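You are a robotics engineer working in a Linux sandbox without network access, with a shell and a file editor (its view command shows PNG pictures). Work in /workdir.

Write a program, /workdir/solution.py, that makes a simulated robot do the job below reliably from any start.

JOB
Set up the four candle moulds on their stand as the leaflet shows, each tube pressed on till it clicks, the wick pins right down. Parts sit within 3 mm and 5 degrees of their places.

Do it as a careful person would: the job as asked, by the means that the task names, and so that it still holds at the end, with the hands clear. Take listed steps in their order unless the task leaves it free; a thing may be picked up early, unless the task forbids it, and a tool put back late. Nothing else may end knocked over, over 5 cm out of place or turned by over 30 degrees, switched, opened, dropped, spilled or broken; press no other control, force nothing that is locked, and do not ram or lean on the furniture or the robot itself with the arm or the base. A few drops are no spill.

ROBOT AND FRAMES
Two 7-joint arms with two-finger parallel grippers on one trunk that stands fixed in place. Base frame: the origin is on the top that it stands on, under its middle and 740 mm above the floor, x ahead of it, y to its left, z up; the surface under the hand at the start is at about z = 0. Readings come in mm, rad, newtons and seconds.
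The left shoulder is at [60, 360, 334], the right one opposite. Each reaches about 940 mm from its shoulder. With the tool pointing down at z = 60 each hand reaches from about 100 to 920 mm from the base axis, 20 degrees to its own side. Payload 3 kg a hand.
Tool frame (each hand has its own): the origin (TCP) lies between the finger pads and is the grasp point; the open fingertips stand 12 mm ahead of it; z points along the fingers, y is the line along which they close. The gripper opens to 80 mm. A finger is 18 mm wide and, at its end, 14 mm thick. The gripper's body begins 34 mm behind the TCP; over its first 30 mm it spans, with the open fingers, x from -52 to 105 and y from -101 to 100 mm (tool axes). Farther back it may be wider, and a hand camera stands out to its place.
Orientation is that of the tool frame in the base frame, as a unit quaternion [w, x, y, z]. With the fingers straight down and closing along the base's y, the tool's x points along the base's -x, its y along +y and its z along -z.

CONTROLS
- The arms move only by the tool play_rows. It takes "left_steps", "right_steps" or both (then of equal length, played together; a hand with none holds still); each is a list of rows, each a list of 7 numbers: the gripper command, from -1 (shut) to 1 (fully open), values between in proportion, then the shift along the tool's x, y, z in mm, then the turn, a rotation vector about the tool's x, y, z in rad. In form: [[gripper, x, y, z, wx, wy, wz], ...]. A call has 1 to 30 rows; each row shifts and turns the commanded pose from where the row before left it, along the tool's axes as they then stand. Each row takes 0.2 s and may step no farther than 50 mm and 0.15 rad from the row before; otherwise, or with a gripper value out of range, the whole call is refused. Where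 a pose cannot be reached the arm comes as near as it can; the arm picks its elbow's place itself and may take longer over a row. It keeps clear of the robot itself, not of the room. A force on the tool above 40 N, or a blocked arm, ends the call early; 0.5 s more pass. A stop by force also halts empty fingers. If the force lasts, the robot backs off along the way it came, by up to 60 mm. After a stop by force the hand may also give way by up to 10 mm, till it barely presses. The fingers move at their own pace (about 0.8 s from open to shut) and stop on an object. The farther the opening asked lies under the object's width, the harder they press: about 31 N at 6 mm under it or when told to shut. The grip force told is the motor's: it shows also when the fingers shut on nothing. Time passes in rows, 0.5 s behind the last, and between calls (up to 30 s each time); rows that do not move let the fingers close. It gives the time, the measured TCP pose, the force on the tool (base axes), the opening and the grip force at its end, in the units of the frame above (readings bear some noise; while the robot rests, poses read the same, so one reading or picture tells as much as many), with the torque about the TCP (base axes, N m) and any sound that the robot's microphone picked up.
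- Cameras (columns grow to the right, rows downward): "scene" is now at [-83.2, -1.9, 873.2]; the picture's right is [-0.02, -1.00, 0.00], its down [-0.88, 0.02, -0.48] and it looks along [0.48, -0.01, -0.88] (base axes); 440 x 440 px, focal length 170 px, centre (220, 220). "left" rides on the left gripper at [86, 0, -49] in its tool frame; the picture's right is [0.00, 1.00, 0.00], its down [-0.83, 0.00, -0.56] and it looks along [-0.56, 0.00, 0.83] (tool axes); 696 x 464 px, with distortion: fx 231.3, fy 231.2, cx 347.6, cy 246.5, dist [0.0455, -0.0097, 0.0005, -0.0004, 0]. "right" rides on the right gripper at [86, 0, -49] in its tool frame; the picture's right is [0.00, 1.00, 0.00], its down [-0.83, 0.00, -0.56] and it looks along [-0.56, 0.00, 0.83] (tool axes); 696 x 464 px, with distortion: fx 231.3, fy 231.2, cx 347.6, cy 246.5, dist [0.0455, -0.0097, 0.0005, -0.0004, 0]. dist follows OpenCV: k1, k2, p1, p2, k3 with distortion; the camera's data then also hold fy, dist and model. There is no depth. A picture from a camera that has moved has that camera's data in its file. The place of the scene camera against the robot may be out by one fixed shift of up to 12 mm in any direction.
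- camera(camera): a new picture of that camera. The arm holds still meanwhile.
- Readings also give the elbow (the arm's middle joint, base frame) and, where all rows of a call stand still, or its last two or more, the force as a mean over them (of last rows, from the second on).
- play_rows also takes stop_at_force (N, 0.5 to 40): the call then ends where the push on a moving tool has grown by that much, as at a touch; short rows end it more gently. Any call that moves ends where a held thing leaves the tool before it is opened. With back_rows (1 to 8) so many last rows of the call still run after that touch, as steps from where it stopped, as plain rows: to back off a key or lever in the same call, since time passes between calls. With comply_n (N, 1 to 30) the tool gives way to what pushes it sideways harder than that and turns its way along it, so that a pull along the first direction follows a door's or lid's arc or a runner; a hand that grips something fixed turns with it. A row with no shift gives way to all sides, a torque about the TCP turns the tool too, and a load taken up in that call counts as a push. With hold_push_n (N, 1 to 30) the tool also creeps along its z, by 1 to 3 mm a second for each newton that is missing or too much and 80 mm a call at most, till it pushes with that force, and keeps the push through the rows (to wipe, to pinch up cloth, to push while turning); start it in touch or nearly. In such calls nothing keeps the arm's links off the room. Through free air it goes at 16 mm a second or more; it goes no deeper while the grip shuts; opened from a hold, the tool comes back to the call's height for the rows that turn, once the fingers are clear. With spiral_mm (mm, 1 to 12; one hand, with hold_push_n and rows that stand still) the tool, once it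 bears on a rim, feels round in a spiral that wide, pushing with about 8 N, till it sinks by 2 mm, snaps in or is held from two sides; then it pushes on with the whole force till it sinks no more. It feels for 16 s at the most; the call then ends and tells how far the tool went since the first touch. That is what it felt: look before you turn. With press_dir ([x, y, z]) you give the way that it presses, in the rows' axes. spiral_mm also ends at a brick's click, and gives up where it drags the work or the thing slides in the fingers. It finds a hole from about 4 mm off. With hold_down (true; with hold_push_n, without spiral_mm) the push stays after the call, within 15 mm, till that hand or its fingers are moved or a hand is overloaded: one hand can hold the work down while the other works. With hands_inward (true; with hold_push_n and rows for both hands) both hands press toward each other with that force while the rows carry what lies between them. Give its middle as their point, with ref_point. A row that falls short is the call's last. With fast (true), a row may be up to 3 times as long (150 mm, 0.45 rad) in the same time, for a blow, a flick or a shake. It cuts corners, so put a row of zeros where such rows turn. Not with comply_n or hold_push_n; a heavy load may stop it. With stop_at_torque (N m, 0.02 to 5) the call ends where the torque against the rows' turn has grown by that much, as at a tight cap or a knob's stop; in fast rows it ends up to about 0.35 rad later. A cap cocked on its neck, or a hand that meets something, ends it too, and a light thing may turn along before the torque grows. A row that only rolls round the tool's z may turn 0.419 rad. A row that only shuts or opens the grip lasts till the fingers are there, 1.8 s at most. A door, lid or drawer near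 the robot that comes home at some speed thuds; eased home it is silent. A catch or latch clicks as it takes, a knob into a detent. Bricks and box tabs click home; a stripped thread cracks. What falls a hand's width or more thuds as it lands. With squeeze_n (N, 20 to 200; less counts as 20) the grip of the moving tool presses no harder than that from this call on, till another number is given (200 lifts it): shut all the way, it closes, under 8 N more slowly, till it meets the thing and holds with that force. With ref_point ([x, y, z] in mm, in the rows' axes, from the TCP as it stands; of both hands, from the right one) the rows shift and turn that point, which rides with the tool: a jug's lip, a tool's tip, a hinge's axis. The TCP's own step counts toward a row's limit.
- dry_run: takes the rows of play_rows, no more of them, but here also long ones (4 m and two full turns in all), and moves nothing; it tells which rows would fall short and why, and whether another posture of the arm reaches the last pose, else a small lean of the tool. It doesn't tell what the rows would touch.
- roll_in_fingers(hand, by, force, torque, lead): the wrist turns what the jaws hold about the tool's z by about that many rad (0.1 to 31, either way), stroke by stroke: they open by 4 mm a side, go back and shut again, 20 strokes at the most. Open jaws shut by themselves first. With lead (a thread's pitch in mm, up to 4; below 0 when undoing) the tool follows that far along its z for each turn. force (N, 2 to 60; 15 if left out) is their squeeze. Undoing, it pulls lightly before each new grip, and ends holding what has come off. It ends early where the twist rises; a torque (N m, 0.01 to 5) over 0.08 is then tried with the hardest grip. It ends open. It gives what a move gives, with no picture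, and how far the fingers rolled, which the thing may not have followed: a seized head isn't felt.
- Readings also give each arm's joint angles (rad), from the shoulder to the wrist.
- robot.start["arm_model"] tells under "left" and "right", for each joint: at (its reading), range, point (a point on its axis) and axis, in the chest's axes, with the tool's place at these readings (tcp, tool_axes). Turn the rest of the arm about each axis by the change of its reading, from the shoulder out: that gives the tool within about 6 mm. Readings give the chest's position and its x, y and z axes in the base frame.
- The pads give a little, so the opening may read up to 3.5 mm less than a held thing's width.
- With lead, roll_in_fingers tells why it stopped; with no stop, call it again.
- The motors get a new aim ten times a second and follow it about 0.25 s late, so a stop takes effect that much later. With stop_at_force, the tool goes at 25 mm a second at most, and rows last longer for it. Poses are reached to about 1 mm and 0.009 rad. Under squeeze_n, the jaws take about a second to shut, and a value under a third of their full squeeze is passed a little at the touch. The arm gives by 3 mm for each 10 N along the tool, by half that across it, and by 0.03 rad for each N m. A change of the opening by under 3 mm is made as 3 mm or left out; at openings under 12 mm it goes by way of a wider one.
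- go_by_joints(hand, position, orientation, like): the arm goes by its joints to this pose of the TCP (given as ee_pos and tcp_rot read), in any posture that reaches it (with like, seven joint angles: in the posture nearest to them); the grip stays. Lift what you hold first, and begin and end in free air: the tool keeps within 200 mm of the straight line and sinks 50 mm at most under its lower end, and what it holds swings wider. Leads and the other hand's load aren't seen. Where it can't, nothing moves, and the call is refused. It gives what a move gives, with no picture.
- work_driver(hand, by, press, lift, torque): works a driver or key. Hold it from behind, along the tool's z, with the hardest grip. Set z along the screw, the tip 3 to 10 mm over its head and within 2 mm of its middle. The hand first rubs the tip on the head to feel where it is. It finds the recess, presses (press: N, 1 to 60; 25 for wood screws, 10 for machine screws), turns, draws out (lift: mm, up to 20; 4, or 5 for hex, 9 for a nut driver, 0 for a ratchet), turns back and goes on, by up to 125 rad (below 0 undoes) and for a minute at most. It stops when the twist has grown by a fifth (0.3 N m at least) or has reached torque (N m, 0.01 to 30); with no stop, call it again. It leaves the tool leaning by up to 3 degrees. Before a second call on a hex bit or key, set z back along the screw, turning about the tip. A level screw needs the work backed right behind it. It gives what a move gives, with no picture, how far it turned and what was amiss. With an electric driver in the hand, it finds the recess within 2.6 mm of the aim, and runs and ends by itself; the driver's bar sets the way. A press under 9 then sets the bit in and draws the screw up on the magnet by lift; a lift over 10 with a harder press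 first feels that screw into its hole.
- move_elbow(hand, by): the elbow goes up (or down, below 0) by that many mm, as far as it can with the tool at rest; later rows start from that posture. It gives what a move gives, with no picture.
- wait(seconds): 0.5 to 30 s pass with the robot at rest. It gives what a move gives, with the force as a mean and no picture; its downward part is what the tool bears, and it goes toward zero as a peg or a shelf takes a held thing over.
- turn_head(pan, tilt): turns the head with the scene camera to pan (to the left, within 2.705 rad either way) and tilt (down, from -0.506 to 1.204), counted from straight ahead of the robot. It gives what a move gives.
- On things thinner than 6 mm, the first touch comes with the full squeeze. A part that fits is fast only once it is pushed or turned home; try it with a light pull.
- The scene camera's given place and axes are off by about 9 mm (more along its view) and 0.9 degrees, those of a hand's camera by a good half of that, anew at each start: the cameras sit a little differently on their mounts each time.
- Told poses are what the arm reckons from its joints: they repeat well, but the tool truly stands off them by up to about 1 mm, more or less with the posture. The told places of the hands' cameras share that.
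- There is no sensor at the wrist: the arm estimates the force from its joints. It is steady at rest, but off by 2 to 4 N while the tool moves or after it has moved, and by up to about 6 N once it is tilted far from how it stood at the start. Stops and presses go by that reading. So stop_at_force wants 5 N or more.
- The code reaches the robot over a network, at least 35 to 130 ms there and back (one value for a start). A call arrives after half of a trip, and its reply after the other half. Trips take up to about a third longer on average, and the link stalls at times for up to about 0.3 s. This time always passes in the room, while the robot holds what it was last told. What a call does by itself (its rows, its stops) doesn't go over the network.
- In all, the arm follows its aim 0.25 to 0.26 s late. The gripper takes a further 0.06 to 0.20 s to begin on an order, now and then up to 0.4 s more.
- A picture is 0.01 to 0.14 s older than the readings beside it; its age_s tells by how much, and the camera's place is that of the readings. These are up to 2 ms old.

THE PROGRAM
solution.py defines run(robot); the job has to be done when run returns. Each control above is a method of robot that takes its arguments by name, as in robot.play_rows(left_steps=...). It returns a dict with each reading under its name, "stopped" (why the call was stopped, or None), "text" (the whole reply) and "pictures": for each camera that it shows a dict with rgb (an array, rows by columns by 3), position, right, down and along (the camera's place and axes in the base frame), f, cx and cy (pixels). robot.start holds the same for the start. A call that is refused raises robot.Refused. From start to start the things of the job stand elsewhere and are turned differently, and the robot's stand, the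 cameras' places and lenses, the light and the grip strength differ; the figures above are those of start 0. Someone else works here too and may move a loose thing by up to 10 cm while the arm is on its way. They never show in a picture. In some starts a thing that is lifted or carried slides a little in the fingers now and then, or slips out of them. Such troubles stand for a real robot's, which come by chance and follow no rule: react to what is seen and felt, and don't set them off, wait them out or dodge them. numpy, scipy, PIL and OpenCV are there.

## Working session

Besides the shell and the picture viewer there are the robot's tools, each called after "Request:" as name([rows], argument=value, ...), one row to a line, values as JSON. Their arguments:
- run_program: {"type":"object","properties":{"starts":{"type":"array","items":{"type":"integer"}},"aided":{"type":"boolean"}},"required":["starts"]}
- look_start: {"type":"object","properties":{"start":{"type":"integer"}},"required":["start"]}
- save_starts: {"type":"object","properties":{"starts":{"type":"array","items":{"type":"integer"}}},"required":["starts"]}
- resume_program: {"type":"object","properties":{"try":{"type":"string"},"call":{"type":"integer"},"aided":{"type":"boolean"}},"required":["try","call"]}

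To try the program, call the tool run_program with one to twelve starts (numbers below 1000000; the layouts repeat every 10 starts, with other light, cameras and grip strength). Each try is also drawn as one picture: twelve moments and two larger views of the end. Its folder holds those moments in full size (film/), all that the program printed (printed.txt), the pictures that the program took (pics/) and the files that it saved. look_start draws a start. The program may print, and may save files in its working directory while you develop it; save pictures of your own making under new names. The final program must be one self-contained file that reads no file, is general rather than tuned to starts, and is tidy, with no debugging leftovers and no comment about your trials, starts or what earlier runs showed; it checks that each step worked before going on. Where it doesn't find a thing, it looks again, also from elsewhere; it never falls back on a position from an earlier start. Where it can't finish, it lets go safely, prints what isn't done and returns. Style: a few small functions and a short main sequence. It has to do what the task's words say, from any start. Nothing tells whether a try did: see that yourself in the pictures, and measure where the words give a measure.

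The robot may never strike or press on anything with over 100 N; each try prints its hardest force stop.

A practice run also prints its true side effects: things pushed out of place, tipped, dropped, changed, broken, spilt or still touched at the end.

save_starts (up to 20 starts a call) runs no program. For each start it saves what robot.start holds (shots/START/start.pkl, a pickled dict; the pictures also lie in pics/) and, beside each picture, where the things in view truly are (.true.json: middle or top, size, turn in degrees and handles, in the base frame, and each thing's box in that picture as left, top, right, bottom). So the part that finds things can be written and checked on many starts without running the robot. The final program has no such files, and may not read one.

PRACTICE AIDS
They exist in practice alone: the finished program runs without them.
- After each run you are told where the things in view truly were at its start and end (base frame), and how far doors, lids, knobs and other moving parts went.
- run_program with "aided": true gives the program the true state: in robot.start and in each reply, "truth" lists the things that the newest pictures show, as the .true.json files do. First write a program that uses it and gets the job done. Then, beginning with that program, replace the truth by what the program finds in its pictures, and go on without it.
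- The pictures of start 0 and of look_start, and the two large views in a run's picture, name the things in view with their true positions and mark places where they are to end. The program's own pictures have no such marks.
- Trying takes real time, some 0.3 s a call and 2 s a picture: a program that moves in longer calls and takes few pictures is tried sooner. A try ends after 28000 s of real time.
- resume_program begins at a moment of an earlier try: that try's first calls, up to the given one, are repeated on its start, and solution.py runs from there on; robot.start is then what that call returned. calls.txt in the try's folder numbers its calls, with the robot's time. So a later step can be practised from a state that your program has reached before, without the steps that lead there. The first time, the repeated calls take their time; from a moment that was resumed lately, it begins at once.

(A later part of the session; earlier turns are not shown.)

View /workdir/v/a.png

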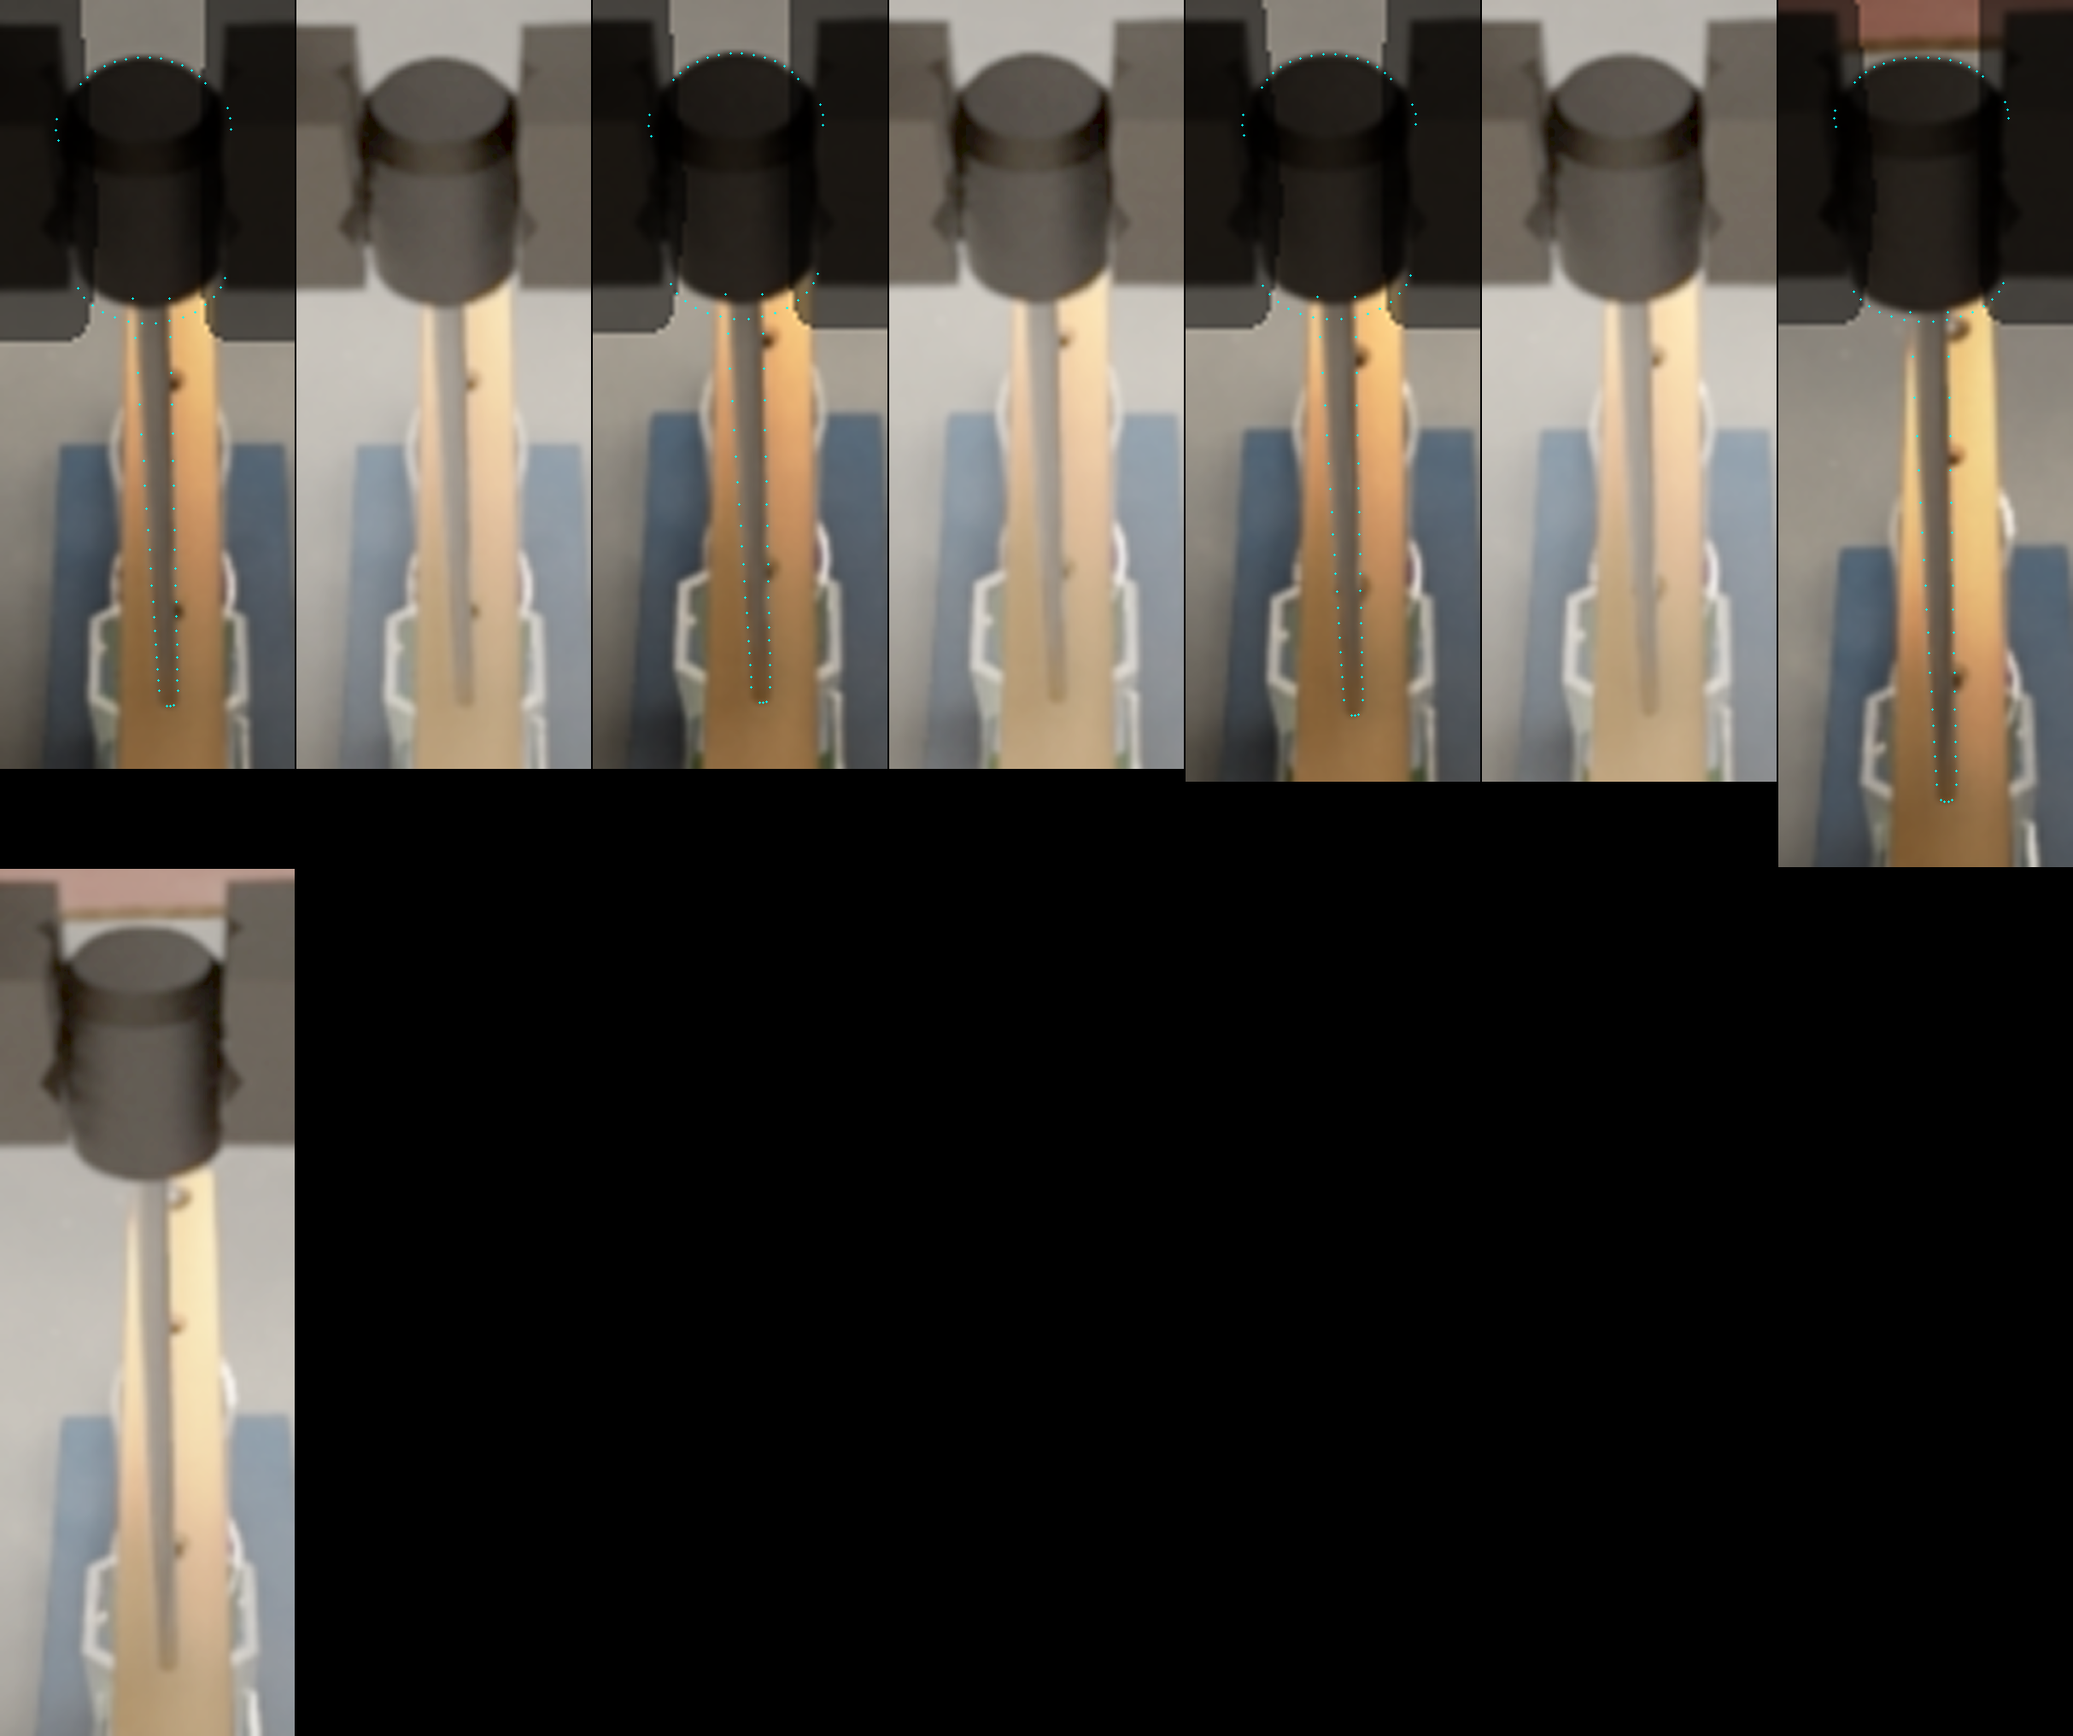

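```bash
cd /workdir; ls; wc -l src/*.py; cat mk.sh; cat dev/pin.py
```

```text
__pycache__
dev
mk.sh
pics
runs
shots
solution.py
src
src_old0
src_old1
src_old2
start0
v
   68 src/a_poses.py
  154 src/b_things.py
  176 src/c_sight.py
   57 src/d_room.py
  125 src/e_arm.py
  186 src/f_bench.py
  113 src/g_plan.py
  212 src/h_moves.py
   69 src/z_main.py
 1160 total
#!/bin/sh
# mk.sh [extra files]: builds solution.py
cd /workdir; cat src/*.py "$@" > solution.py; python -m py_compile solution.py; wc -l solution.py
exec(open('/workdir/dev/reg.py').read().split("if __name__")[0])
R=[];F=[];ims=[]
for f in pickle.load(open('dev/pinpics.pkl','rb')):
    p=load(f); b,arm=bench_at(p); t=b.load(arm); tr=[x for x in p.d['truth'] if x['name']=='wick pin' and x['foot_top_z'][0]>100]
    if not tr: continue
    L=inv(t.place); lean=round(-between(downward(),level(yaw=-yaw_of(L))@L)[4]/10)*10
    q=arm.pose@inv(Grasp(arm,t,0,0,lean).tool); t.put(q,arm); weigh_up(t,p)
    R.append([*(moved(t.pose,np.array([0,0,70.5]))-tr[0]['centre'])@q[:3,:3],*between(q,t.pose)[3:5]]); F.append(f)
    if abs(R[-1][0])>2.2 or abs(R[-1][1])>2:
        print(f[5:],np.array(R[-1]),tr[0]['tilt']); uv=p.project(t.points[t.edges[:,2]<12]).mean(0).astype(int); box=(*(uv-(22,28)),*(uv+(22,28)))
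        ims+=[show(p,[(t.edges,t.pose)],box=box,sc=5),show(p,[],box=box,sc=5)]
R=np.array(R); print(len(R),'med',np.median(R,0),'mad',1.48*np.median(abs(R-np.median(R,0)),0),'tilt range',R[:,3:].min(0),R[:,3:].max(0))
if ims: sheet(ims[:16],'v/a.png',1800)
```

```bash
cd /workdir; cat src/a_poses.py src/b_things.py src/c_sight.py src/d_room.py
```

```text
"""Sets up the four candle moulds on their stand: feet, tubes, wick bar, wick pins.

Lengths are in mm and angles in degrees. A pose is a 4 x 4 matrix in the base frame.
"""
import copy
import itertools
from collections import Counter, namedtuple
from contextlib import suppress

import cv2
import numpy as np
from numpy.linalg import inv
from scipy.optimize import least_squares
from scipy.spatial.transform import Rotation


class NotDone(Exception):
    """A step that did not work."""


# ---------------------------------------------------------------- poses

def frame(position=(0, 0, 0), turn=(0, 0, 0)):
    pose = np.eye(4)
    pose[:3, :3] = cv2.Rodrigues(np.radians(np.asarray(turn, float)))[0]
    pose[:3, 3] = position
    return pose


def level(x=0, y=0, z=0, yaw=0):
    return frame((x, y, z), (0, 0, yaw))


def downward(lean=0):
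    """Fingers down, the hand leaning toward its camera's side by that angle."""
    return frame(turn=(0, 180 - lean, 0))


def raised(pose, by):
    return level(z=by) @ pose


def at_height(pose, z):
    return raised(pose, z - pose[2, 3])


def moved(pose, points):
    return points @ pose[:3, :3].T + pose[:3, 3]


def yaw_of(pose):
    return np.degrees(np.arctan2(-pose[0, 1], pose[1, 1]))


def flat(pose, z=0):
    return level(*pose[:2, 3], z, yaw_of(pose))


def between(start, end):
    """Shift and turn that lead from one pose to another, in the axes of the first."""
    step = inv(start) @ end
    return np.r_[step[:3, 3], Rotation.from_matrix(step[:3, :3]).as_rotvec(degrees=True)]


def length(vectors):
    return np.linalg.norm(vectors, axis=-1)


# ---------------------------------------------------------------- the parts of the set

# Per mould: colour, place along the stand, and the turn after which it looks the same.
MOULDS = {"round": ("red", -108, 15), "square": ("yellow", -36, 90),
          "hexagonal": ("green", 36, 60), "oval": ("purple", 108, 180)}
FOOTPRINTS = {"round": (0, 0, 25), "square": (22, 22, 0), "hexagonal": (3.5, 0, 23), "oval": (8, 0, 20)}
POSTS, BLOCK_HOLES = (-162, 162), (-60, -20, 20, 60)
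# Per kind of part: the fingertips' height on it, its seat's height, and how deep it goes into its guide.
TIPS = {"foot": 7, "tube": 59, "bar": 3, "pin": 126, "shaft": 2}
SEATS = {"foot": 11, "tube": 27, "bar": 122, "pin": 13}
DEPTHS = {"foot": 4.6, "tube": 10, "bar": 18, "pin": 123, "shaft": 0}
# An edge shows while the cosine between its outward normal and the way to the camera is in such a range.
NEAR, FAR, ALL = (0.12, 1), (-1, 0.05), (-1, 1)


def ellipse(a, b, count=36):
    """A contour: rows of a point and its outward normal."""
    t = (np.arange(count) + 0.5) * 2 * np.pi / count
    normals = np.c_[b * np.cos(t), a * np.sin(t)]
    return np.c_[a * np.cos(t), b * np.sin(t), normals / length(normals)[:, None]]


def polygon(corners, spacing):
    rows = []
    for a, b in zip(corners, np.roll(corners, -1, axis=0)):
        count = max(5, int(length(b - a) / spacing))
        normal = np.array([b[1] - a[1], a[0] - b[0]]) / length(b - a)
        rows += [[*(a + (b - a) * (k + 1) / (count + 1)), *normal] for k in range(count)]
    return np.array(rows)


def rectangle(a, b, spacing=8):
    return polygon(np.array([[a, -b], [a, b], [-a, b], [-a, -b]], float), spacing)


def mould(shape, grow=0):
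    """The contour of a mould's foot, grown all round."""
    if shape == "square":
        return rectangle(22 + grow, 22 + grow, 4)
    if shape == "hexagonal":
        t = np.radians(np.arange(0, 360, 60))
        return polygon((23 + grow) / np.cos(np.pi / 6) * np.c_[np.cos(t), np.sin(t)], 4)
    a, b = (25, 25) if shape == "round" else (28, 20)
    return ellipse(a + grow, b + grow)


def edge(contour, z, side=ALL, bright=0, x=0):
    """Rows of point, normal, side that shows, and whether the inside (1) or outside (-1) is brighter."""
    points = np.insert(contour[:, :2] + (x, 0), 2, z, axis=1)
    return np.c_[points, np.insert(contour[:, 2:], 2, 0, axis=1), np.tile((*side, bright), (len(contour), 1))]


def slab(contour, bottom, top):
    """The outline of an upright prism."""
    return [edge(contour, bottom, NEAR), edge(contour, top, FAR)]


class Thing:
    """What a thing looks like and the room it takes, with its origin in the middle of its underside.

    Its colour ends at its outline; its edges are the outline and its other lines.
    Its solids are upright prisms with rounded corners: x, y, half length, half width, radius, top.
    It stands on the table or rides with a carrier: the stand, the pin block or an arm.
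    """

    def __init__(self, name, colour, turn, outline, lines, solids, slot=0):
        self.name, self.kind, self.colour, self.turn = name, name.split()[-1], colour, turn
        self.outline, self.edges = np.vstack(outline), np.vstack(outline + lines)
        self.outline[:, 8] = 1
        self.solids = np.array(solids, float)
        self.seat = level(slot, 0, SEATS.get(self.kind, 0))
        self.carrier = self.place = self.fallen = None
        self.source = None      # itself as it stood when it was last picked up
        self.done = False

    @property
    def pose(self):
        if self.carrier is None:
            return self.place
        return None if self.carrier.pose is None else self.carrier.pose @ self.place

    @property
    def points(self):
        return moved(self.pose, self.edges[:, :3])

    def put(self, pose, carrier=None):
        self.carrier, self.place = carrier, inv(carrier.pose) @ pose if carrier else pose


class Fallen(Thing):
    """The looks of a part that has fallen over, with the part's pose in it and the yaw of a second hand's grasp."""

    def __init__(self, part, lie, cross, name, *looks):
        super().__init__(name, part.colour, *looks)
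        self.part, self.lie, self.cross = part, lie, cross


def make_stand():
    rims = [edge(mould(shape, grow), z, ALL, bright, x) for shape, (_, x, _) in MOULDS.items()
            for grow, z, bright in ((4.6, 15.6, 1), (0.65, 14.5, -1))]
    posts = [(x, 0, 0, 0, radius, z) for x in POSTS for radius, z in ((7, 122), (4, 140))]
    return Thing("stand", "blue", 360, slab(rectangle(180, 48), 0, 10), rims, [(0, 0, 180, 48, 0, 10)] + posts)


def make_foot(shape):
    colour, slot, turn = MOULDS[shape]
    outline = [edge(mould(shape), 0, NEAR), edge(mould(shape), 15.3, (-0.3, 0.12)),
               edge(mould(shape, -5.8), 26, (-1, -0.45))]
    lines = [edge(mould(shape), 15.3, NEAR), edge(mould(shape, -7.5), 26, (-0.3, 1))]
    foot = Thing(f"{shape} foot", colour, turn, outline, lines, [(0, 0, *FOOTPRINTS[shape], 26)], slot)
    foot.fallen = Fallen(foot, frame((0, 0, 26), (180, 0, 0)), 60 if turn == 60 else 90, f"overturned {foot.name}", turn,
                         slab(mould(shape), 10.7, 26), [edge(mould(shape), 26, NEAR), edge(ellipse(2.3, 2.3, 8), 26)],
                         foot.solids)
    return foot


def make_tube(shape):
    colour, slot, turn = MOULDS[shape]
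    outline = [edge(mould(shape, -0.8), 0, NEAR), edge(mould(shape, -0.8) * (1, 1, -1, -1), 12, (-1, -0.12))]
    lines = [edge(mould(shape, -1.1), 80, ALL, 1), edge(mould(shape, -4.1), 80, ALL, -1)]
    return Thing(f"{shape} tube", colour, turn, outline, lines, [(0, 0, *FOOTPRINTS[shape], 80)], slot)


def make_bar():
    bores = [(x, 2.3) for _, x, _ in MOULDS.values()] + [(x, 4.4) for x in POSTS]
    holes = [edge(ellipse(radius + wider, radius + wider, 12), z, x=x)
             for x, radius in bores for wider, z in ((0, 12.4), (2.2, 14))]
    return Thing("wick bar", "wood", 180, slab(rectangle(176, 13), 0, 14), holes, [(0, 0, 176, 13, 0, 14)])


def make_pin(shape):
    sides = np.array([[0, 2, 0, 1], [0, -2, 0, -1]])
    shaft = [edge(ellipse(2, 2, 16) * (0.35, 0.7, 1, 1), 0, (0.3, 1))] + [edge(sides, z) for z in range(4, 120, 6)]
    head = [edge(ellipse(radius, radius), z, side, -1)
            for radius, z, side in ((8, 123.3, NEAR), (7.7, 139, (-0.3, 0.12)), (6, 140.7, (-1, -0.3)))]
    pin = Thing(f"{shape} mould's pin", "black", 180, head, shaft, [(0, 0, 0, 0, 8, 141)], MOULDS[shape][1])
    lying = [edge(rectangle(9, 8, 3), 8)] + [edge(sides, 8 + x / 21, x=x) for x in range(-128, -12, 6)]
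    pin.fallen = Fallen(pin, frame((-132, 0, 2), (0, 87.4, 0)), 180, "fallen pin's shaft", 360, lying, [],
                        [(-62, 0, 70, 8, 0, 16)])
    return pin


def make_block():
    top = rectangle(80, 25)
    return Thing("pin block", "wood", 180, slab(top, 0, 50), [edge(top, 50, NEAR)], [(0, 0, 80, 25, 0, 50)])


def make_leaflet():
    board, slope = edge(rectangle(210, 149, 20), 0), frame((0, -22.5, 135.5), (60, 0, 0))
    board[:, :3], board[:, 3:6] = moved(slope, board[:, :3]), board[:, 3:6] @ slope[:3, :3].T
    steps = [(0, (y + 100) / 2, 212, (100 - y) / 2, 0, 200 + 1.74 * y) for y in range(-100, 50, 15)]
    return Thing("leaflet", "white", 360, [board], [], steps)


# ---------------------------------------------------------------- seeing

# Hue, its tolerance, and the saturations at which a colour begins to count and counts in full.
COLOURS = {"red": (37, 13, 0.10, 0.25), "yellow": (79, 9, 0.10, 0.28), "green": (148, 25, 0.06, 0.16),
           "blue": (242, 20, 0.05, 0.13), "purple": (312, 25, 0.05, 0.14), "wood": (72, 20, 0.18, 0.28)}
TABLE = np.mgrid[60:640:4, -520:560:4].transpose(1, 2, 0).astype(float)


class Picture:
    """A hand camera's picture, rid of distortion, with what the hand hides masked out."""

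    def __init__(self, shot, mount):
        axes = np.array([shot["right"], shot["down"], shot["along"]]).T
        self.told = frame(shot["position"], Rotation.from_matrix(axes).as_rotvec(degrees=True))
        self.pose = self.told @ mount
        self.lens = np.array([[shot["f"], 0, shot["cx"]], [0, shot.get("fy", shot["f"]), shot["cy"]], [0, 0, 1]])
        dist = np.array(shot.get("dist", [0] * 5), float)
        rgb = cv2.GaussianBlur(cv2.undistort(np.float32(shot["rgb"]), self.lens, dist), (0, 0), 0.55)
        self.lab = cv2.cvtColor(rgb / 255, cv2.COLOR_RGB2Lab)

        self.clear = np.uint8(cv2.undistort(np.ones(rgb.shape[:2]), self.lens, dist) > 0.99)
        self.clear[:5] = self.clear[-25:] = self.clear[:, :5] = self.clear[:, -5:] = 0

        red, green, blue = np.log(rgb + 10).transpose(2, 0, 1)
        chroma = (red - green) / np.sqrt(2) + 1j * (red + green - 2 * blue) / np.sqrt(6)
        grey = (abs(chroma) < 0.13) & (self.clear > 0)
        chroma -= np.percentile(chroma[grey].real, 35) + 1j * np.percentile(chroma[grey].imag, 35)
        self.colours = {"white": 2.5 * green, "black": 2.5 * (np.median(green[grey]) - green)}
        for name, (hue, tolerance, faint, full) in COLOURS.items():
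            off = abs(np.angle(chroma * np.exp(-1j * np.radians(hue)), deg=True))
            share = np.clip(3 - 2.5 * off / tolerance, 0, 1) * np.clip((abs(chroma) - faint) / (full - faint), 0, 1)
            self.colours[name] = np.float32(share)

    def without(self, clouds):
        """The picture with all that is masked out which some things, given by their points, cover."""
        rest = copy.copy(self)
        rest.clear = self.clear.copy()
        for points in clouds:
            ahead = points[(points - self.pose[:3, 3]) @ self.pose[:3, 2] > 15]
            if len(ahead):
                hull = cv2.convexHull(np.int32(self.project(ahead)))
                cv2.fillConvexPoly(rest.clear, hull, 0)
                cv2.polylines(rest.clear, [hull], True, 0, 7)
        return rest

    def project(self, points, camera=None):
        camera = self.pose if camera is None else camera
        rays = (points - camera[:3, 3]) @ (camera[:3, :3] @ self.lens.T)
        return rays[..., :2] / np.maximum(rays[..., 2:], 1e-3)

    def sample(self, image, points):
        """The image's values at these points, and whether the points are in view."""
        u, v = np.moveaxis(np.clip(self.project(points) + 0.5, 0, np.array(image.shape[::-1]) - 1).astype(int), -1, 0)
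        return image[v, u], self.clear[v, u] > 0

    def facing(self, edges, pose):
        """Which of the edges lie on the side that shows."""
        sight = moved(inv(pose), self.pose[:3, 3]) - edges[:, :3]
        slant = np.sum(sight * edges[:, 3:6], axis=1) / length(sight)
        return (edges[:, 6] <= slant) & (slant <= edges[:, 7])

    def showing(self, edges, pose):
        return edges[self.facing(edges, pose) & self.sample(self.clear, moved(pose, edges[:, :3]))[1]]

    def edges_near(self, edges, pose, reach, colour=None):
        """Model points, the edge (of one colour, or any) within reach of each in pixels, and the way across it."""
        edges = self.showing(edges, pose)
        if not len(edges):
            return np.zeros((0, 3)), np.zeros((0, 2)), np.zeros((0, 2))
        at = self.project(moved(pose, edges[:, :3]))
        along = self.project(moved(pose, edges[:, :3] + 0.1 * np.cross((0, 0, 1), edges[:, 3:6]))) - at
        along /= length(along)[:, None] + 1e-12
        across = along[:, ::-1] * (-1, 1)
        offsets = np.arange(-reach - 1, reach + 1.1, 0.5)
        lines = at[:, None] + offsets[:, None] * across[:, None]
        image = cv2.GaussianBlur(40 * self.colours[colour], (0, 0), 1.2) if colour else self.lab
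        profile = sum(cv2.remap(image, np.float32(lines + k * along[:, None]), None, cv2.INTER_CUBIC)
                      for k in (-1, 0, 1)) / 3
        slope = np.atleast_3d(profile[:, 2:] - profile[:, :-2])
        strength = np.where(edges[:, 8:] != 0, -edges[:, 8:] * slope[..., 0], length(slope * (1, 1.5, 1.5)))
        before, middle, after = strength[:, :-2], strength[:, 1:-1], strength[:, 2:]
        peaks = (middle >= before) & (middle > after) & (middle > (3 if colour else 1.2))
        best = np.argmax(peaks * middle * np.exp(-(offsets[2:-2] / reach) ** 2), axis=1)
        exact = offsets[2:-2] + 0.25 * (before - after) / np.minimum(before - 2 * middle + after, -1e-6)
        found = peaks.any(axis=1)
        offset = exact[np.arange(len(best)), best]
        return edges[found, :3], (at + offset[:, None] * across)[found], across[found]


def likeness(thing, pose, pictures, shifts=np.zeros((1, 3))):
    """From 0 to 1: how well the thing's colour ends where it would, at the pose plus each shift."""
    total, count = np.zeros((2, len(shifts)))
    for picture in pictures:
        outline = thing.outline[picture.facing(thing.outline, pose)]
        margin = outline[:, 3:6] * {"leaflet": 8, "shaft": 2}.get(thing.kind, 4)
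        (inside, seen), (outside, seen_too) = (
            picture.sample(picture.colours[thing.colour], moved(pose, outline[:, :3] + out) + shifts[:, None])
            for out in (-margin, margin))
        contrast = abs(inside - outside) if thing.kind == "shaft" else inside - outside      # steel may gleam
        total += np.sum(np.clip(contrast, 0, 1) * (seen & seen_too), axis=1)
        count += np.sum(seen & seen_too, axis=1)
    return total / np.maximum(count, 0.15 * len(thing.outline))


def best_near(thing, pose, pictures, span, turns):
    """The likeliest pose on a grid of shifts (up to span) and turns about this one."""
    shifts = np.mgrid[-span:span:11j, -span:span:11j, 0:1].reshape(3, -1).T
    best = -1, pose
    for turn in turns:
        turned = pose @ level(yaw=turn)
        scores = likeness(thing, turned, pictures, shifts) - 1e-4 * length(shifts) - 1e-4 * abs(turn)
        if scores.max() > best[0]:
            best = scores.max(), level(*shifts[scores.argmax()]) @ turned
    return best


def patches(colour, pictures, z, least):
    """Level poses of the patches of a colour on the table, along their length, with their sizes."""
    points = np.insert(TABLE, 2, z, axis=2)
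    values, seen = np.array([picture.sample(picture.colours[colour], points) for picture in pictures]).swapaxes(0, 1)
    share = cv2.GaussianBlur(np.sum(values * seen, axis=0) / np.maximum(seen.sum(axis=0), 1), (0, 0), 1.5)
    count, labels = cv2.connectedComponents(np.uint8(share > least))
    found = []
    for label in sorted(range(1, count), key=lambda k: -share[labels == k].sum()):
        (x, y), (a, b), yaw = cv2.minAreaRect(np.float32(TABLE[labels == label]))
        found.append((level(x, y, 0, yaw + 90 * (b > a)), max(a, b), min(a, b)))
    return found


def fit(edges, pose, pictures, slack, reaches, colour=None, pivot=np.eye(4), mount_slack=(0,) * 6):
    """Lays the edges on those of the pictures, which may also correct the cameras' places.

    The slack tells how far each coordinate of the pivot, a frame on the thing, may be off.
    Gives the pose and the share of the edge points in view that agree with it.
    """
    slack = np.r_[slack, mount_slack]
    free = np.flatnonzero(slack)

    def unpack(values):
        change = np.zeros(12)
        change[free] = values * slack[free]
        return pose @ pivot @ frame(change[:3], change[3:6]) @ inv(pivot), frame(change[6:9], change[9:])

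    def gaps(values):
        place, mount = unpack(values)
        return np.concatenate([np.sum((picture.project(moved(place, points), camera @ mount) - at) * across, axis=1)
                               for picture, camera, (points, at, across) in zip(pictures, cameras, found)])

    def misses(values, scale):
        gap = gaps(values)
        return np.r_[scale * np.sign(gap) * np.sqrt(np.log1p((gap / scale) ** 2)), values]

    cameras, values = [picture.pose for picture in pictures], np.zeros(len(free))
    for reach in reaches:
        found = [picture.edges_near(edges, unpack(values)[0], reach, colour) for picture in pictures]
        values = least_squares(misses, values, args=[max(0.4, reach / 5)], max_nfev=15).x
        for picture, camera in zip(pictures, cameras):
            picture.pose = camera @ unpack(values)[1]
    place = unpack(values)[0]
    in_view = sum(len(picture.showing(edges, place)) for picture in pictures)
    return place, np.sum(abs(gaps(values)) < 0.7) / max(in_view, 36)


def best(fits):
    return max(fits, key=lambda result: result[1])


def refine(thing, pose, pictures, slack, reach=6, **options):
    """Fits a thing roughly by its colour, then exactly by all its edges; a bar's holes are sought along it."""
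    pose, _ = fit(thing.outline, pose, pictures, slack, (reach, reach / 2), thing.colour, **options)
    if thing.kind == "bar":
        crosswise = thing.edges[abs(thing.edges[:, 3]) > 0.5]
        pose, _ = best(fit(crosswise, pose @ level(x), pictures, (1, 0, 0, 0, 0, 0), (4, 2)) for x in range(-10, 11, 2))
    return fit(thing.edges, pose, pictures, slack, (3, 2, 2), **options)


# ---------------------------------------------------------------- room for the hand

# Solids as they stand: x, y, yaw, half length, half width, radius, top.
MAST_FOOT = np.array([(40, 0, 0, 40, 30, 0, 130)])
MAST_AND_WALLS = np.array([(0, 0, 0, 0, 0, 48, 2000), (900, 0, 0, 200, 900, 0, 2000), (0, 850, 0, 900, 200, 0, 2000)])
ARM_BASES = np.array([(60, y, 0, 0, 0, 82, 2000) for y in (-360, 360)])


def box(x, y, z):
    """Points all over the surface of a box."""
    axes = [np.linspace(low, high, int((high - low) / 9) + 2) for low, high in (x, y, z)]
    points = np.stack(np.meshgrid(*axes), -1).reshape(-1, 3)
    return points[np.isclose(points.T, np.transpose([x, y, z])[..., None]).any(axis=(0, 1))]


BODY = np.vstack([box((-21, 21), (-101, 101), (-70, -34)), box((-31, 31), (-101, 101), (-110, -70)),
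                  box((-52, -21), (-17, 17), (-80, -44)), box((28, 80), (-6, 6), (-98, -68)),
                  box((72, 108), (-13, 13), (-82, -48)),
                  *[edge(ellipse(50, 50), z)[:, :3] for z in range(-270, -100, 15)]])


WRIST = 210          # from the grasp point back to the wrist
JOINT = 88           # from there to the joint that bends the wrist
HOUSING = np.array([(x - JOINT, y, z) for x, z, *_ in ellipse(55, 55, 16) for y in range(-100, 101, 20)])


def fingers(opening):
    """Points of either finger, in the tool's frame."""
    inner = opening / 2
    finger = np.vstack([box((-9, 9), (inner, inner + 14), (-8, 12)), box((-10, 10), (inner, inner + 27), (-34, -20))])
    return finger, finger * (1, -1, 1)


def solids_at(thing, pose):
    return np.array([(*moved(pose, np.array([x, y, 0]))[:2], yaw_of(pose), a, b, radius, pose[2, 3] + top)
                     for x, y, a, b, radius, top in thing.solids])


def beside(points, solids):
    """The level distance of each point from each solid, below zero within it."""
    x, y, yaw, a, b, radius, _ = solids.T
    spot = (points[:, :1] - x + 1j * (points[:, 1:2] - y)) * np.exp(-1j * np.radians(yaw))
    along, across = abs(spot.real) - a, abs(spot.imag) - b
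    return np.hypot(along.clip(0), across.clip(0)) + np.maximum(along, across).clip(None, 0) - radius


def clearance(points, solids):
    middle = points.mean(axis=0)
    solids = solids[beside(middle[None], solids)[0] < length(points[:, :2] - middle[:2]).max() + 30]
    return np.maximum(beside(points, solids), 1.5 * (points[:, 2:] - solids[:, 6])).min(initial=30)


def rise_over(points, solids):
    """How far the points have to rise to pass over the solids."""
    return (solids[:, 6] + 15 - points[:, 2:])[beside(points, solids) < 12].max(initial=-np.inf)
```

```bash
cd /workdir; cat src/e_arm.py src/f_bench.py
```

```text
# ---------------------------------------------------------------- arms

class Arm:
    """One arm with its gripper and hand camera."""

    def __init__(self, robot, hand):
        self.robot, self.hand, self.reading = robot, hand, robot.start
        self.side = 1 if hand == "left" else -1
        self.shoulder = np.array([60.0, 360.0 * self.side, 334.0])
        self.rest = level(410, 490 * self.side, 400) @ downward()
        self.upright = level(590, 330 * self.side, 300) @ downward()      # here the upper arm stands upright
        self.opening, self.clicked = 80, False
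        self.mount = np.eye(4)      # how the camera sits off its told place

    def read(self, name):
        return self.reading[f"{self.hand}_{name}"]

    @property
    def pose(self):
        w, x, y, z = self.read("tcp_rot")
        return frame(self.read("ee_pos"), Rotation.from_quat([x, y, z, w]).as_rotvec(degrees=True))

    def polar(self, pose):
        """Radius, bearing and height of the wrist, roll off the middle of its range, and lean."""
        x, y, z = pose[:3, 3] - WRIST * pose[:3, 2] - self.shoulder
        bearing, yaw = np.degrees(np.arctan2(y, x)), yaw_of(pose)
        roll = (yaw - bearing + 45 * self.side + 180) % 360 - 180
        return np.r_[np.hypot(x, y), bearing, z, roll, between(level(yaw=yaw) @ downward(), pose)[3:]]

    def from_polar(self, radius, bearing, z, roll, *lean):
        wrist = level(*self.shoulder, bearing) @ level(radius, 0, z, roll - 45 * self.side)
        return wrist @ downward() @ frame(turn=lean) @ level(z=WRIST)

    def wrist(self, pose):
        """The wrist's frame at a pose of the tool: z along the tool, x away from the shoulder."""
        wrist = pose @ level(z=-WRIST)
        x, y, _ = (wrist[:3, 3] - self.shoulder) * (1, 1, 0) @ wrist[:3, :3]
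        return wrist @ level(yaw=np.degrees(np.arctan2(y, x)))

    def bulk(self, pose):
        """Points all over the hand and the wrist's housing, but for the fingers."""
        return np.vstack([moved(pose, BODY), moved(self.wrist(pose), HOUSING)])

    def ease(self, pose):
        """The least margin to the limits of reach and of wrist roll, to the mast, the other arm and the walls."""
        radius, _, _, roll = self.polar(pose)[:4]
        wrist, joint = moved(self.wrist(pose), np.array([(0, 0, 0), (-JOINT, 0, 0)]))
        span = length(joint - self.shoulder)
        mast = length(np.linspace(self.shoulder, wrist)[:, :2]).min()
        other = length(wrist[:2] - self.shoulder[:2] * (1, -1))
        return min(span - 215, 706 - span, radius - 200, 2 * (160 - abs(roll)),
                   3 * (mast - 115), other - 200, 570 - abs(wrist[1]), 630 - wrist[0])

    def arc(self, start, goal, parts):
        a, b = self.polar(start), self.polar(goal)
        return [self.from_polar(*(a + (b - a) * t)) for t in np.linspace(0, 1, parts + 1)]

    def rows(self, poses):
        steps = [between(a, b) for a, b in zip(poses, poses[1:])]
        return [[self.opening / 40 - 1, *s[:3].tolist(), *np.radians(s[3:]).tolist()] for s in steps]

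    def play(self, rows, **options):
        """Plays rows; tells whether they ran without a stop."""
        for first in range(0, len(rows), 30):
            self.reading = self.robot.play_rows(**{f"{self.hand}_steps": rows[first:first + 30]}, **options)
            self.clicked |= "snap" in str(self.reading.get("heard"))
            if "left the tool" in str(self.reading["stopped"]):
                raise NotDone(f"a part slipped out of the {self.hand} hand")
            if self.reading["stopped"]:
                return False
        return True

    def stay(self, **options):
        return self.play(self.rows([np.eye(4)] * 2), **options)

    def move(self, goal, step=45, **options):
        probe = np.array(self.rows(self.arc(self.pose, goal, 12)))
        parts = 12 * max(length(probe[:, 1:4]).max() / step, length(probe[:, 4:]).max() / 0.14)
        return self.play(self.rows(self.arc(self.pose, goal, int(parts) + 1)), **options)

    def go(self, goal, **options):
        if not self.move(goal, **options) or length(between(self.pose, goal)) > 8:
            raise NotDone(f"the {self.hand} hand did not get where it should")

    def sweep(self, goal):
        """A long move through free air, in legs between which the elbow is kept up and so off the wall."""
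        change = abs(self.polar(goal) - self.polar(self.pose))
        for pose in self.arc(self.pose, goal, int(max(change / (200, 25, 300, 70, 25, 25, 25))) + 1)[1:]:
            upright = level(*self.shoulder, self.polar(self.pose)[1])
            if abs(moved(inv(upright), self.read("elbow"))[1]) > 70:
                self.reading = self.robot.move_elbow(hand=self.hand, by=200)
            self.go(pose)

    def twisted(self):
        """Whether the upper arm is rolled half round, which forces the elbow out toward the wall."""
        return abs(self.read("joint angles")[2]) > np.pi / 2

    def untwist(self):
        """Rolls the upright upper arm back, which leaves the tool where it is."""
        like = [0, 0, 0, *self.read("joint angles")[3:]]
        with suppress(self.robot.Refused):
            self.reading = self.robot.go_by_joints(hand=self.hand, position=self.read("ee_pos"),
                                                   orientation=self.read("tcp_rot"), like=like)

    def grip(self, opening):
        self.opening = float(np.clip(opening, 0, 80))
        self.stay()
        return self.read("width")

    def holding(self):
        self.reading = self.robot.wait(seconds=1)
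        return self.opening == 0 and self.read("width") > 1

    def snap(self):
        picture = Picture(self.robot.camera(camera=self.hand)["pictures"][self.hand], self.mount)
        return picture.without(moved(self.pose, finger) for finger in fingers(self.read("width")))

    def reaches(self, waypoints, margin, side):
        """Whether the arm can follow a path that is shifted by a margin backward and to one side."""
        poses = [self.pose]
        for goal in waypoints:
            poses += self.arc(poses[-1], level(-margin, margin * side) @ goal, 4)[1:]
        return "fall short" not in self.robot.dry_run(**{f"{self.hand}_steps": self.rows(poses)})["text"]


# ---------------------------------------------------------------- what is where

SURE = 0.45          # the match from which a thing counts as seen
ON_TABLE, NEAR_TABLE = (3, 3, 0, 0, 0, 5), (3, 3, 1, 0, 0, 5)
# Where the left hand looks from: x, y, z, yaw. The right hand's places mirror them.
VIEWS = [(380, 30, 340, 60), (250, 40, 340, 0), (360, 40, 340, -180), (310, 40, 220, -135), (290, 0, 220, -20)]
SIDE_VIEWS = [(400, 300, 300, 45), (480, 330, 300, -90), (400, 330, 300, -180)]


def calibrate(arm, stand, pictures):
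    """Finds the stand, and from its looks in several pictures how the arm's camera sits on its mount."""
    plates = patches(stand.colour, pictures, 8, 0.4)[:4]
    if not plates:
        raise NotDone("the stand was not found")
    pose = min(plates, key=lambda plate: abs(plate[1] - 360) + abs(plate[2] - 96))[0]
    pose, _ = fit(stand.outline, pose, pictures, (20, 20, 0, 0, 0, 5), (24, 12, 6), stand.colour,
                  mount_slack=(10, 10, 10, 1, 1, 1))
    pose, _ = best(fit(stand.edges, pose @ level(yaw=turn), pictures, ON_TABLE, (3,)) for turn in (0, 180))
    pose, agreement = fit(stand.edges, pose, pictures, ON_TABLE, (3, 2, 2), mount_slack=(5, 5, 5, 0.5, 0.5, 0.5))
    if agreement < SURE:
        raise NotDone("the stand was not seen clearly")
    arm.mount = inv(pictures[0].told) @ pictures[0].pose
    stand.put(pose)


def register(picture, stand):
    """The picture with its place corrected by the stand, if that shows well in it."""
    exact = copy.copy(picture)
    _, agreement = fit(stand.edges, stand.pose, [exact], (0,) * 6, (3, 2), mount_slack=(1, 1, 1, 0.3, 0.3, 0.3))
    return exact if agreement > SURE else picture


def match(thing, pose, pictures):
    """How well a thing shows near a level pose, and its exact pose there."""
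    if thing.kind == "leaflet":
        return likeness(thing, pose, pictures)[0], pose
    if thing.kind == "shaft":
        exact, score = fit(thing.edges, pose, pictures, ON_TABLE, (3, 2, 2))
    else:
        exact, score = refine(thing, pose, pictures, NEAR_TABLE)
    if thing.kind != "tube":
        score = (score + likeness(thing, exact, pictures)[0]) / 2
    return score, flat(exact, pose[2, 3])


def seeds(thing, pictures):
    """Where a thing may be on the table: poses, each with the span and the turns to try about it."""
    if thing.kind == "leaflet":
        return [(level(x, y, 0, -90), 50, range(-40, 41, 5)) for x in (500, 600, 700) for y in range(-300, 301, 100)]
    if thing.kind == "shaft":
        return [(pose, 6, range(0, 360, 3)) for pose, size, _ in patches(thing.colour, pictures, 8, 0.6) if size < 60]
    z, least = (6, 0.08) if thing.kind == "tube" else (thing.solids[0, 5] / 2, 0.4)
    poses = [pose for pose, *_ in patches(thing.colour, pictures, z, least)[:6]]
    if thing.kind in ("foot", "tube"):
        return [(pose, 25, range(0, thing.turn, 10)) for pose in poses]
    ahead = np.array([1, 0, 0]) if thing.pose is None else thing.pose[:3, 0]
    return [(pose @ level(yaw=180 * (pose[:3, 0] @ ahead < 0)), 25, range(-9, 10, 3)) for pose in poses]


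def search(thing, pictures, solids):
    """The best match for a thing anywhere on the table between some solids, and its pose."""
    found = [(0, None)]
    free = [seed for seed in seeds(thing, pictures) if beside(seed[0][None, :, 3], solids).min() > 0]
    for pose, span, turns in free[:21]:
        _, pose = best_near(thing, pose, pictures, span, turns)
        score, pose = best_near(thing, pose, pictures, 5, range(-4, 5))
        if score > 0.05:
            found.append(match(thing, pose, pictures))
    return max(found, key=lambda result: result[0])


def in_view(thing, pictures):
    return any(picture.sample(picture.clear, thing.points)[1].mean() > 0.3 for picture in pictures)


class Bench:
    """The arms, and the things on the table as last seen."""

    def __init__(self, robot):
        self.arms = [Arm(robot, "left"), Arm(robot, "right")]
        self.stand, self.bar, self.block, self.leaflet = make_stand(), make_bar(), make_block(), make_leaflet()
        self.feet = [make_foot(shape) for shape in MOULDS]
        self.tubes = [make_tube(shape) for shape in MOULDS]
        self.pins = [make_pin(shape) for shape in MOULDS]
        self.parts = [self.bar, *self.feet, *self.tubes, *self.pins]
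        self.things = [self.stand, self.leaflet, self.block, *self.parts]
        for pin, x in zip(self.pins, BLOCK_HOLES):
            pin.carrier, pin.place = self.block, level(x, 0, 6)
        self.failures = Counter()

    def known(self):
        """The things whose poses are known, each as it looks now."""
        return [look for thing in self.things for look in (thing, thing.fallen) if look and look.pose is not None]

    def missing(self):
        known = self.known()
        return [thing for thing in self.things if thing not in known and thing.fallen not in known]

    def solids(self, but=None):
        others = [thing for thing in self.known() if not but or but not in (thing, thing.carrier)]
        return np.vstack([MAST_FOOT, *(solids_at(thing, thing.pose) for thing in others)])

    def other(self, arm):
        return self.arms[arm is self.arms[0]]

    def load(self, arm):
        return next((thing for thing in self.known() if thing.carrier is arm), None)

    def route(self, arm, start, goal, least, load=None, held=None, bounds=()):
        """The two corners of a path up from a pose and across to over a goal, high enough to clear everything."""
        points = np.vstack([*fingers(80)] + ([moved(held, load.edges[:, :3])] if load else []))
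        solids = np.vstack([self.solids(but=load), *bounds])
        z = max(pose[2, 3] + rise_over(np.vstack([arm.bulk(pose), moved(pose, points)]), solids)
                for pose in arm.arc(at_height(start, 300), at_height(goal, 300), 24))
        return [at_height(start, max(z, start[2, 3])), at_height(goal, max(z, least))]

    def travel(self, arm, goal, least):
        load = self.load(arm)
        for corner in self.route(arm, arm.pose, goal, least, load, load and load.place):
            arm.sweep(corner)

    def park(self, arm):
        """Draws an arm in and takes it out of the other's way."""
        radius, *others = arm.polar(arm.pose)
        if radius > 580:
            self.travel(arm, arm.from_polar(560, *others), least=arm.pose[2, 3])
        if length(between(arm.pose, arm.rest)) > 10:
            self.travel(arm, arm.rest, least=arm.rest[2, 3])

    def straighten(self, arm):
        if arm.twisted():
            self.travel(arm, arm.upright, least=arm.upright[2, 3])
            arm.untwist()

    def look_round(self, arm, views):
        pictures = []
        for x, y, z, yaw in views:
            arm.go(at_height(arm.pose, max(z, arm.pose[2, 3])))
            arm.sweep(level(x, y * arm.side, z, yaw * arm.side) @ downward())
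            pictures.append(arm.snap())
        self.park(arm)
        if np.array_equal(arm.mount, np.eye(4)):
            calibrate(arm, self.stand, pictures)
        return pictures

    def survey(self):
        """Looks over the whole table with both hands, and again from the sides if anything is missing."""
        pictures = []
        for views in (VIEWS, SIDE_VIEWS):
            fresh = [picture for arm in self.arms for picture in self.look_round(arm, views)]
            pictures += [register(picture, self.stand) for picture in fresh]
            self.follow(pictures)
            for thing in self.missing():
                if not thing.carrier:
                    self.find(thing, pictures)
            if not self.missing():
                return
        raise NotDone(f"the {self.missing()[0].name} was not found")

    def find(self, thing, pictures):
        """Finds a thing on the table; one that was in hand may also lie fallen, or be back in a hole."""
        looks = [thing, thing.fallen] if thing.source and thing.fallen else [thing]
        found = [(*search(look, pictures, self.solids()), None, look) for look in looks if look.kind != "pin"]
        homes = [(self.stand.pose @ thing.seat, self.stand), (thing.source.pose, thing.source.carrier)] if thing.source else []
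        found += [(match(thing, pose, pictures)[0], pose, carrier, thing) for pose, carrier in homes if carrier]
        score, pose, carrier, look = max(found, key=lambda result: result[0])
        if score > SURE - 0.1 * (look.kind == "shaft"):
            look.put(pose, carrier)

    def follow(self, pictures):
        """Follows the things on the table that have moved, by one picture only a short way; gives those seen."""
        sure, far = (SURE + 0.15, 130) if len(pictures) == 1 else (SURE, np.inf)
        seen = []
        for thing in self.known():
            if thing.carrier or thing.kind == "leaflet" or not in_view(thing, pictures):
                continue
            score, _ = match(thing, thing.pose, pictures)
            if score < SURE:
                better, pose = search(thing, pictures, self.solids(but=thing))
                if better < max(sure, score + 0.25) or length(between(thing.pose, pose)[:3]) > far:
                    continue
                thing.put(pose)
            seen.append(thing)
        return seen
```

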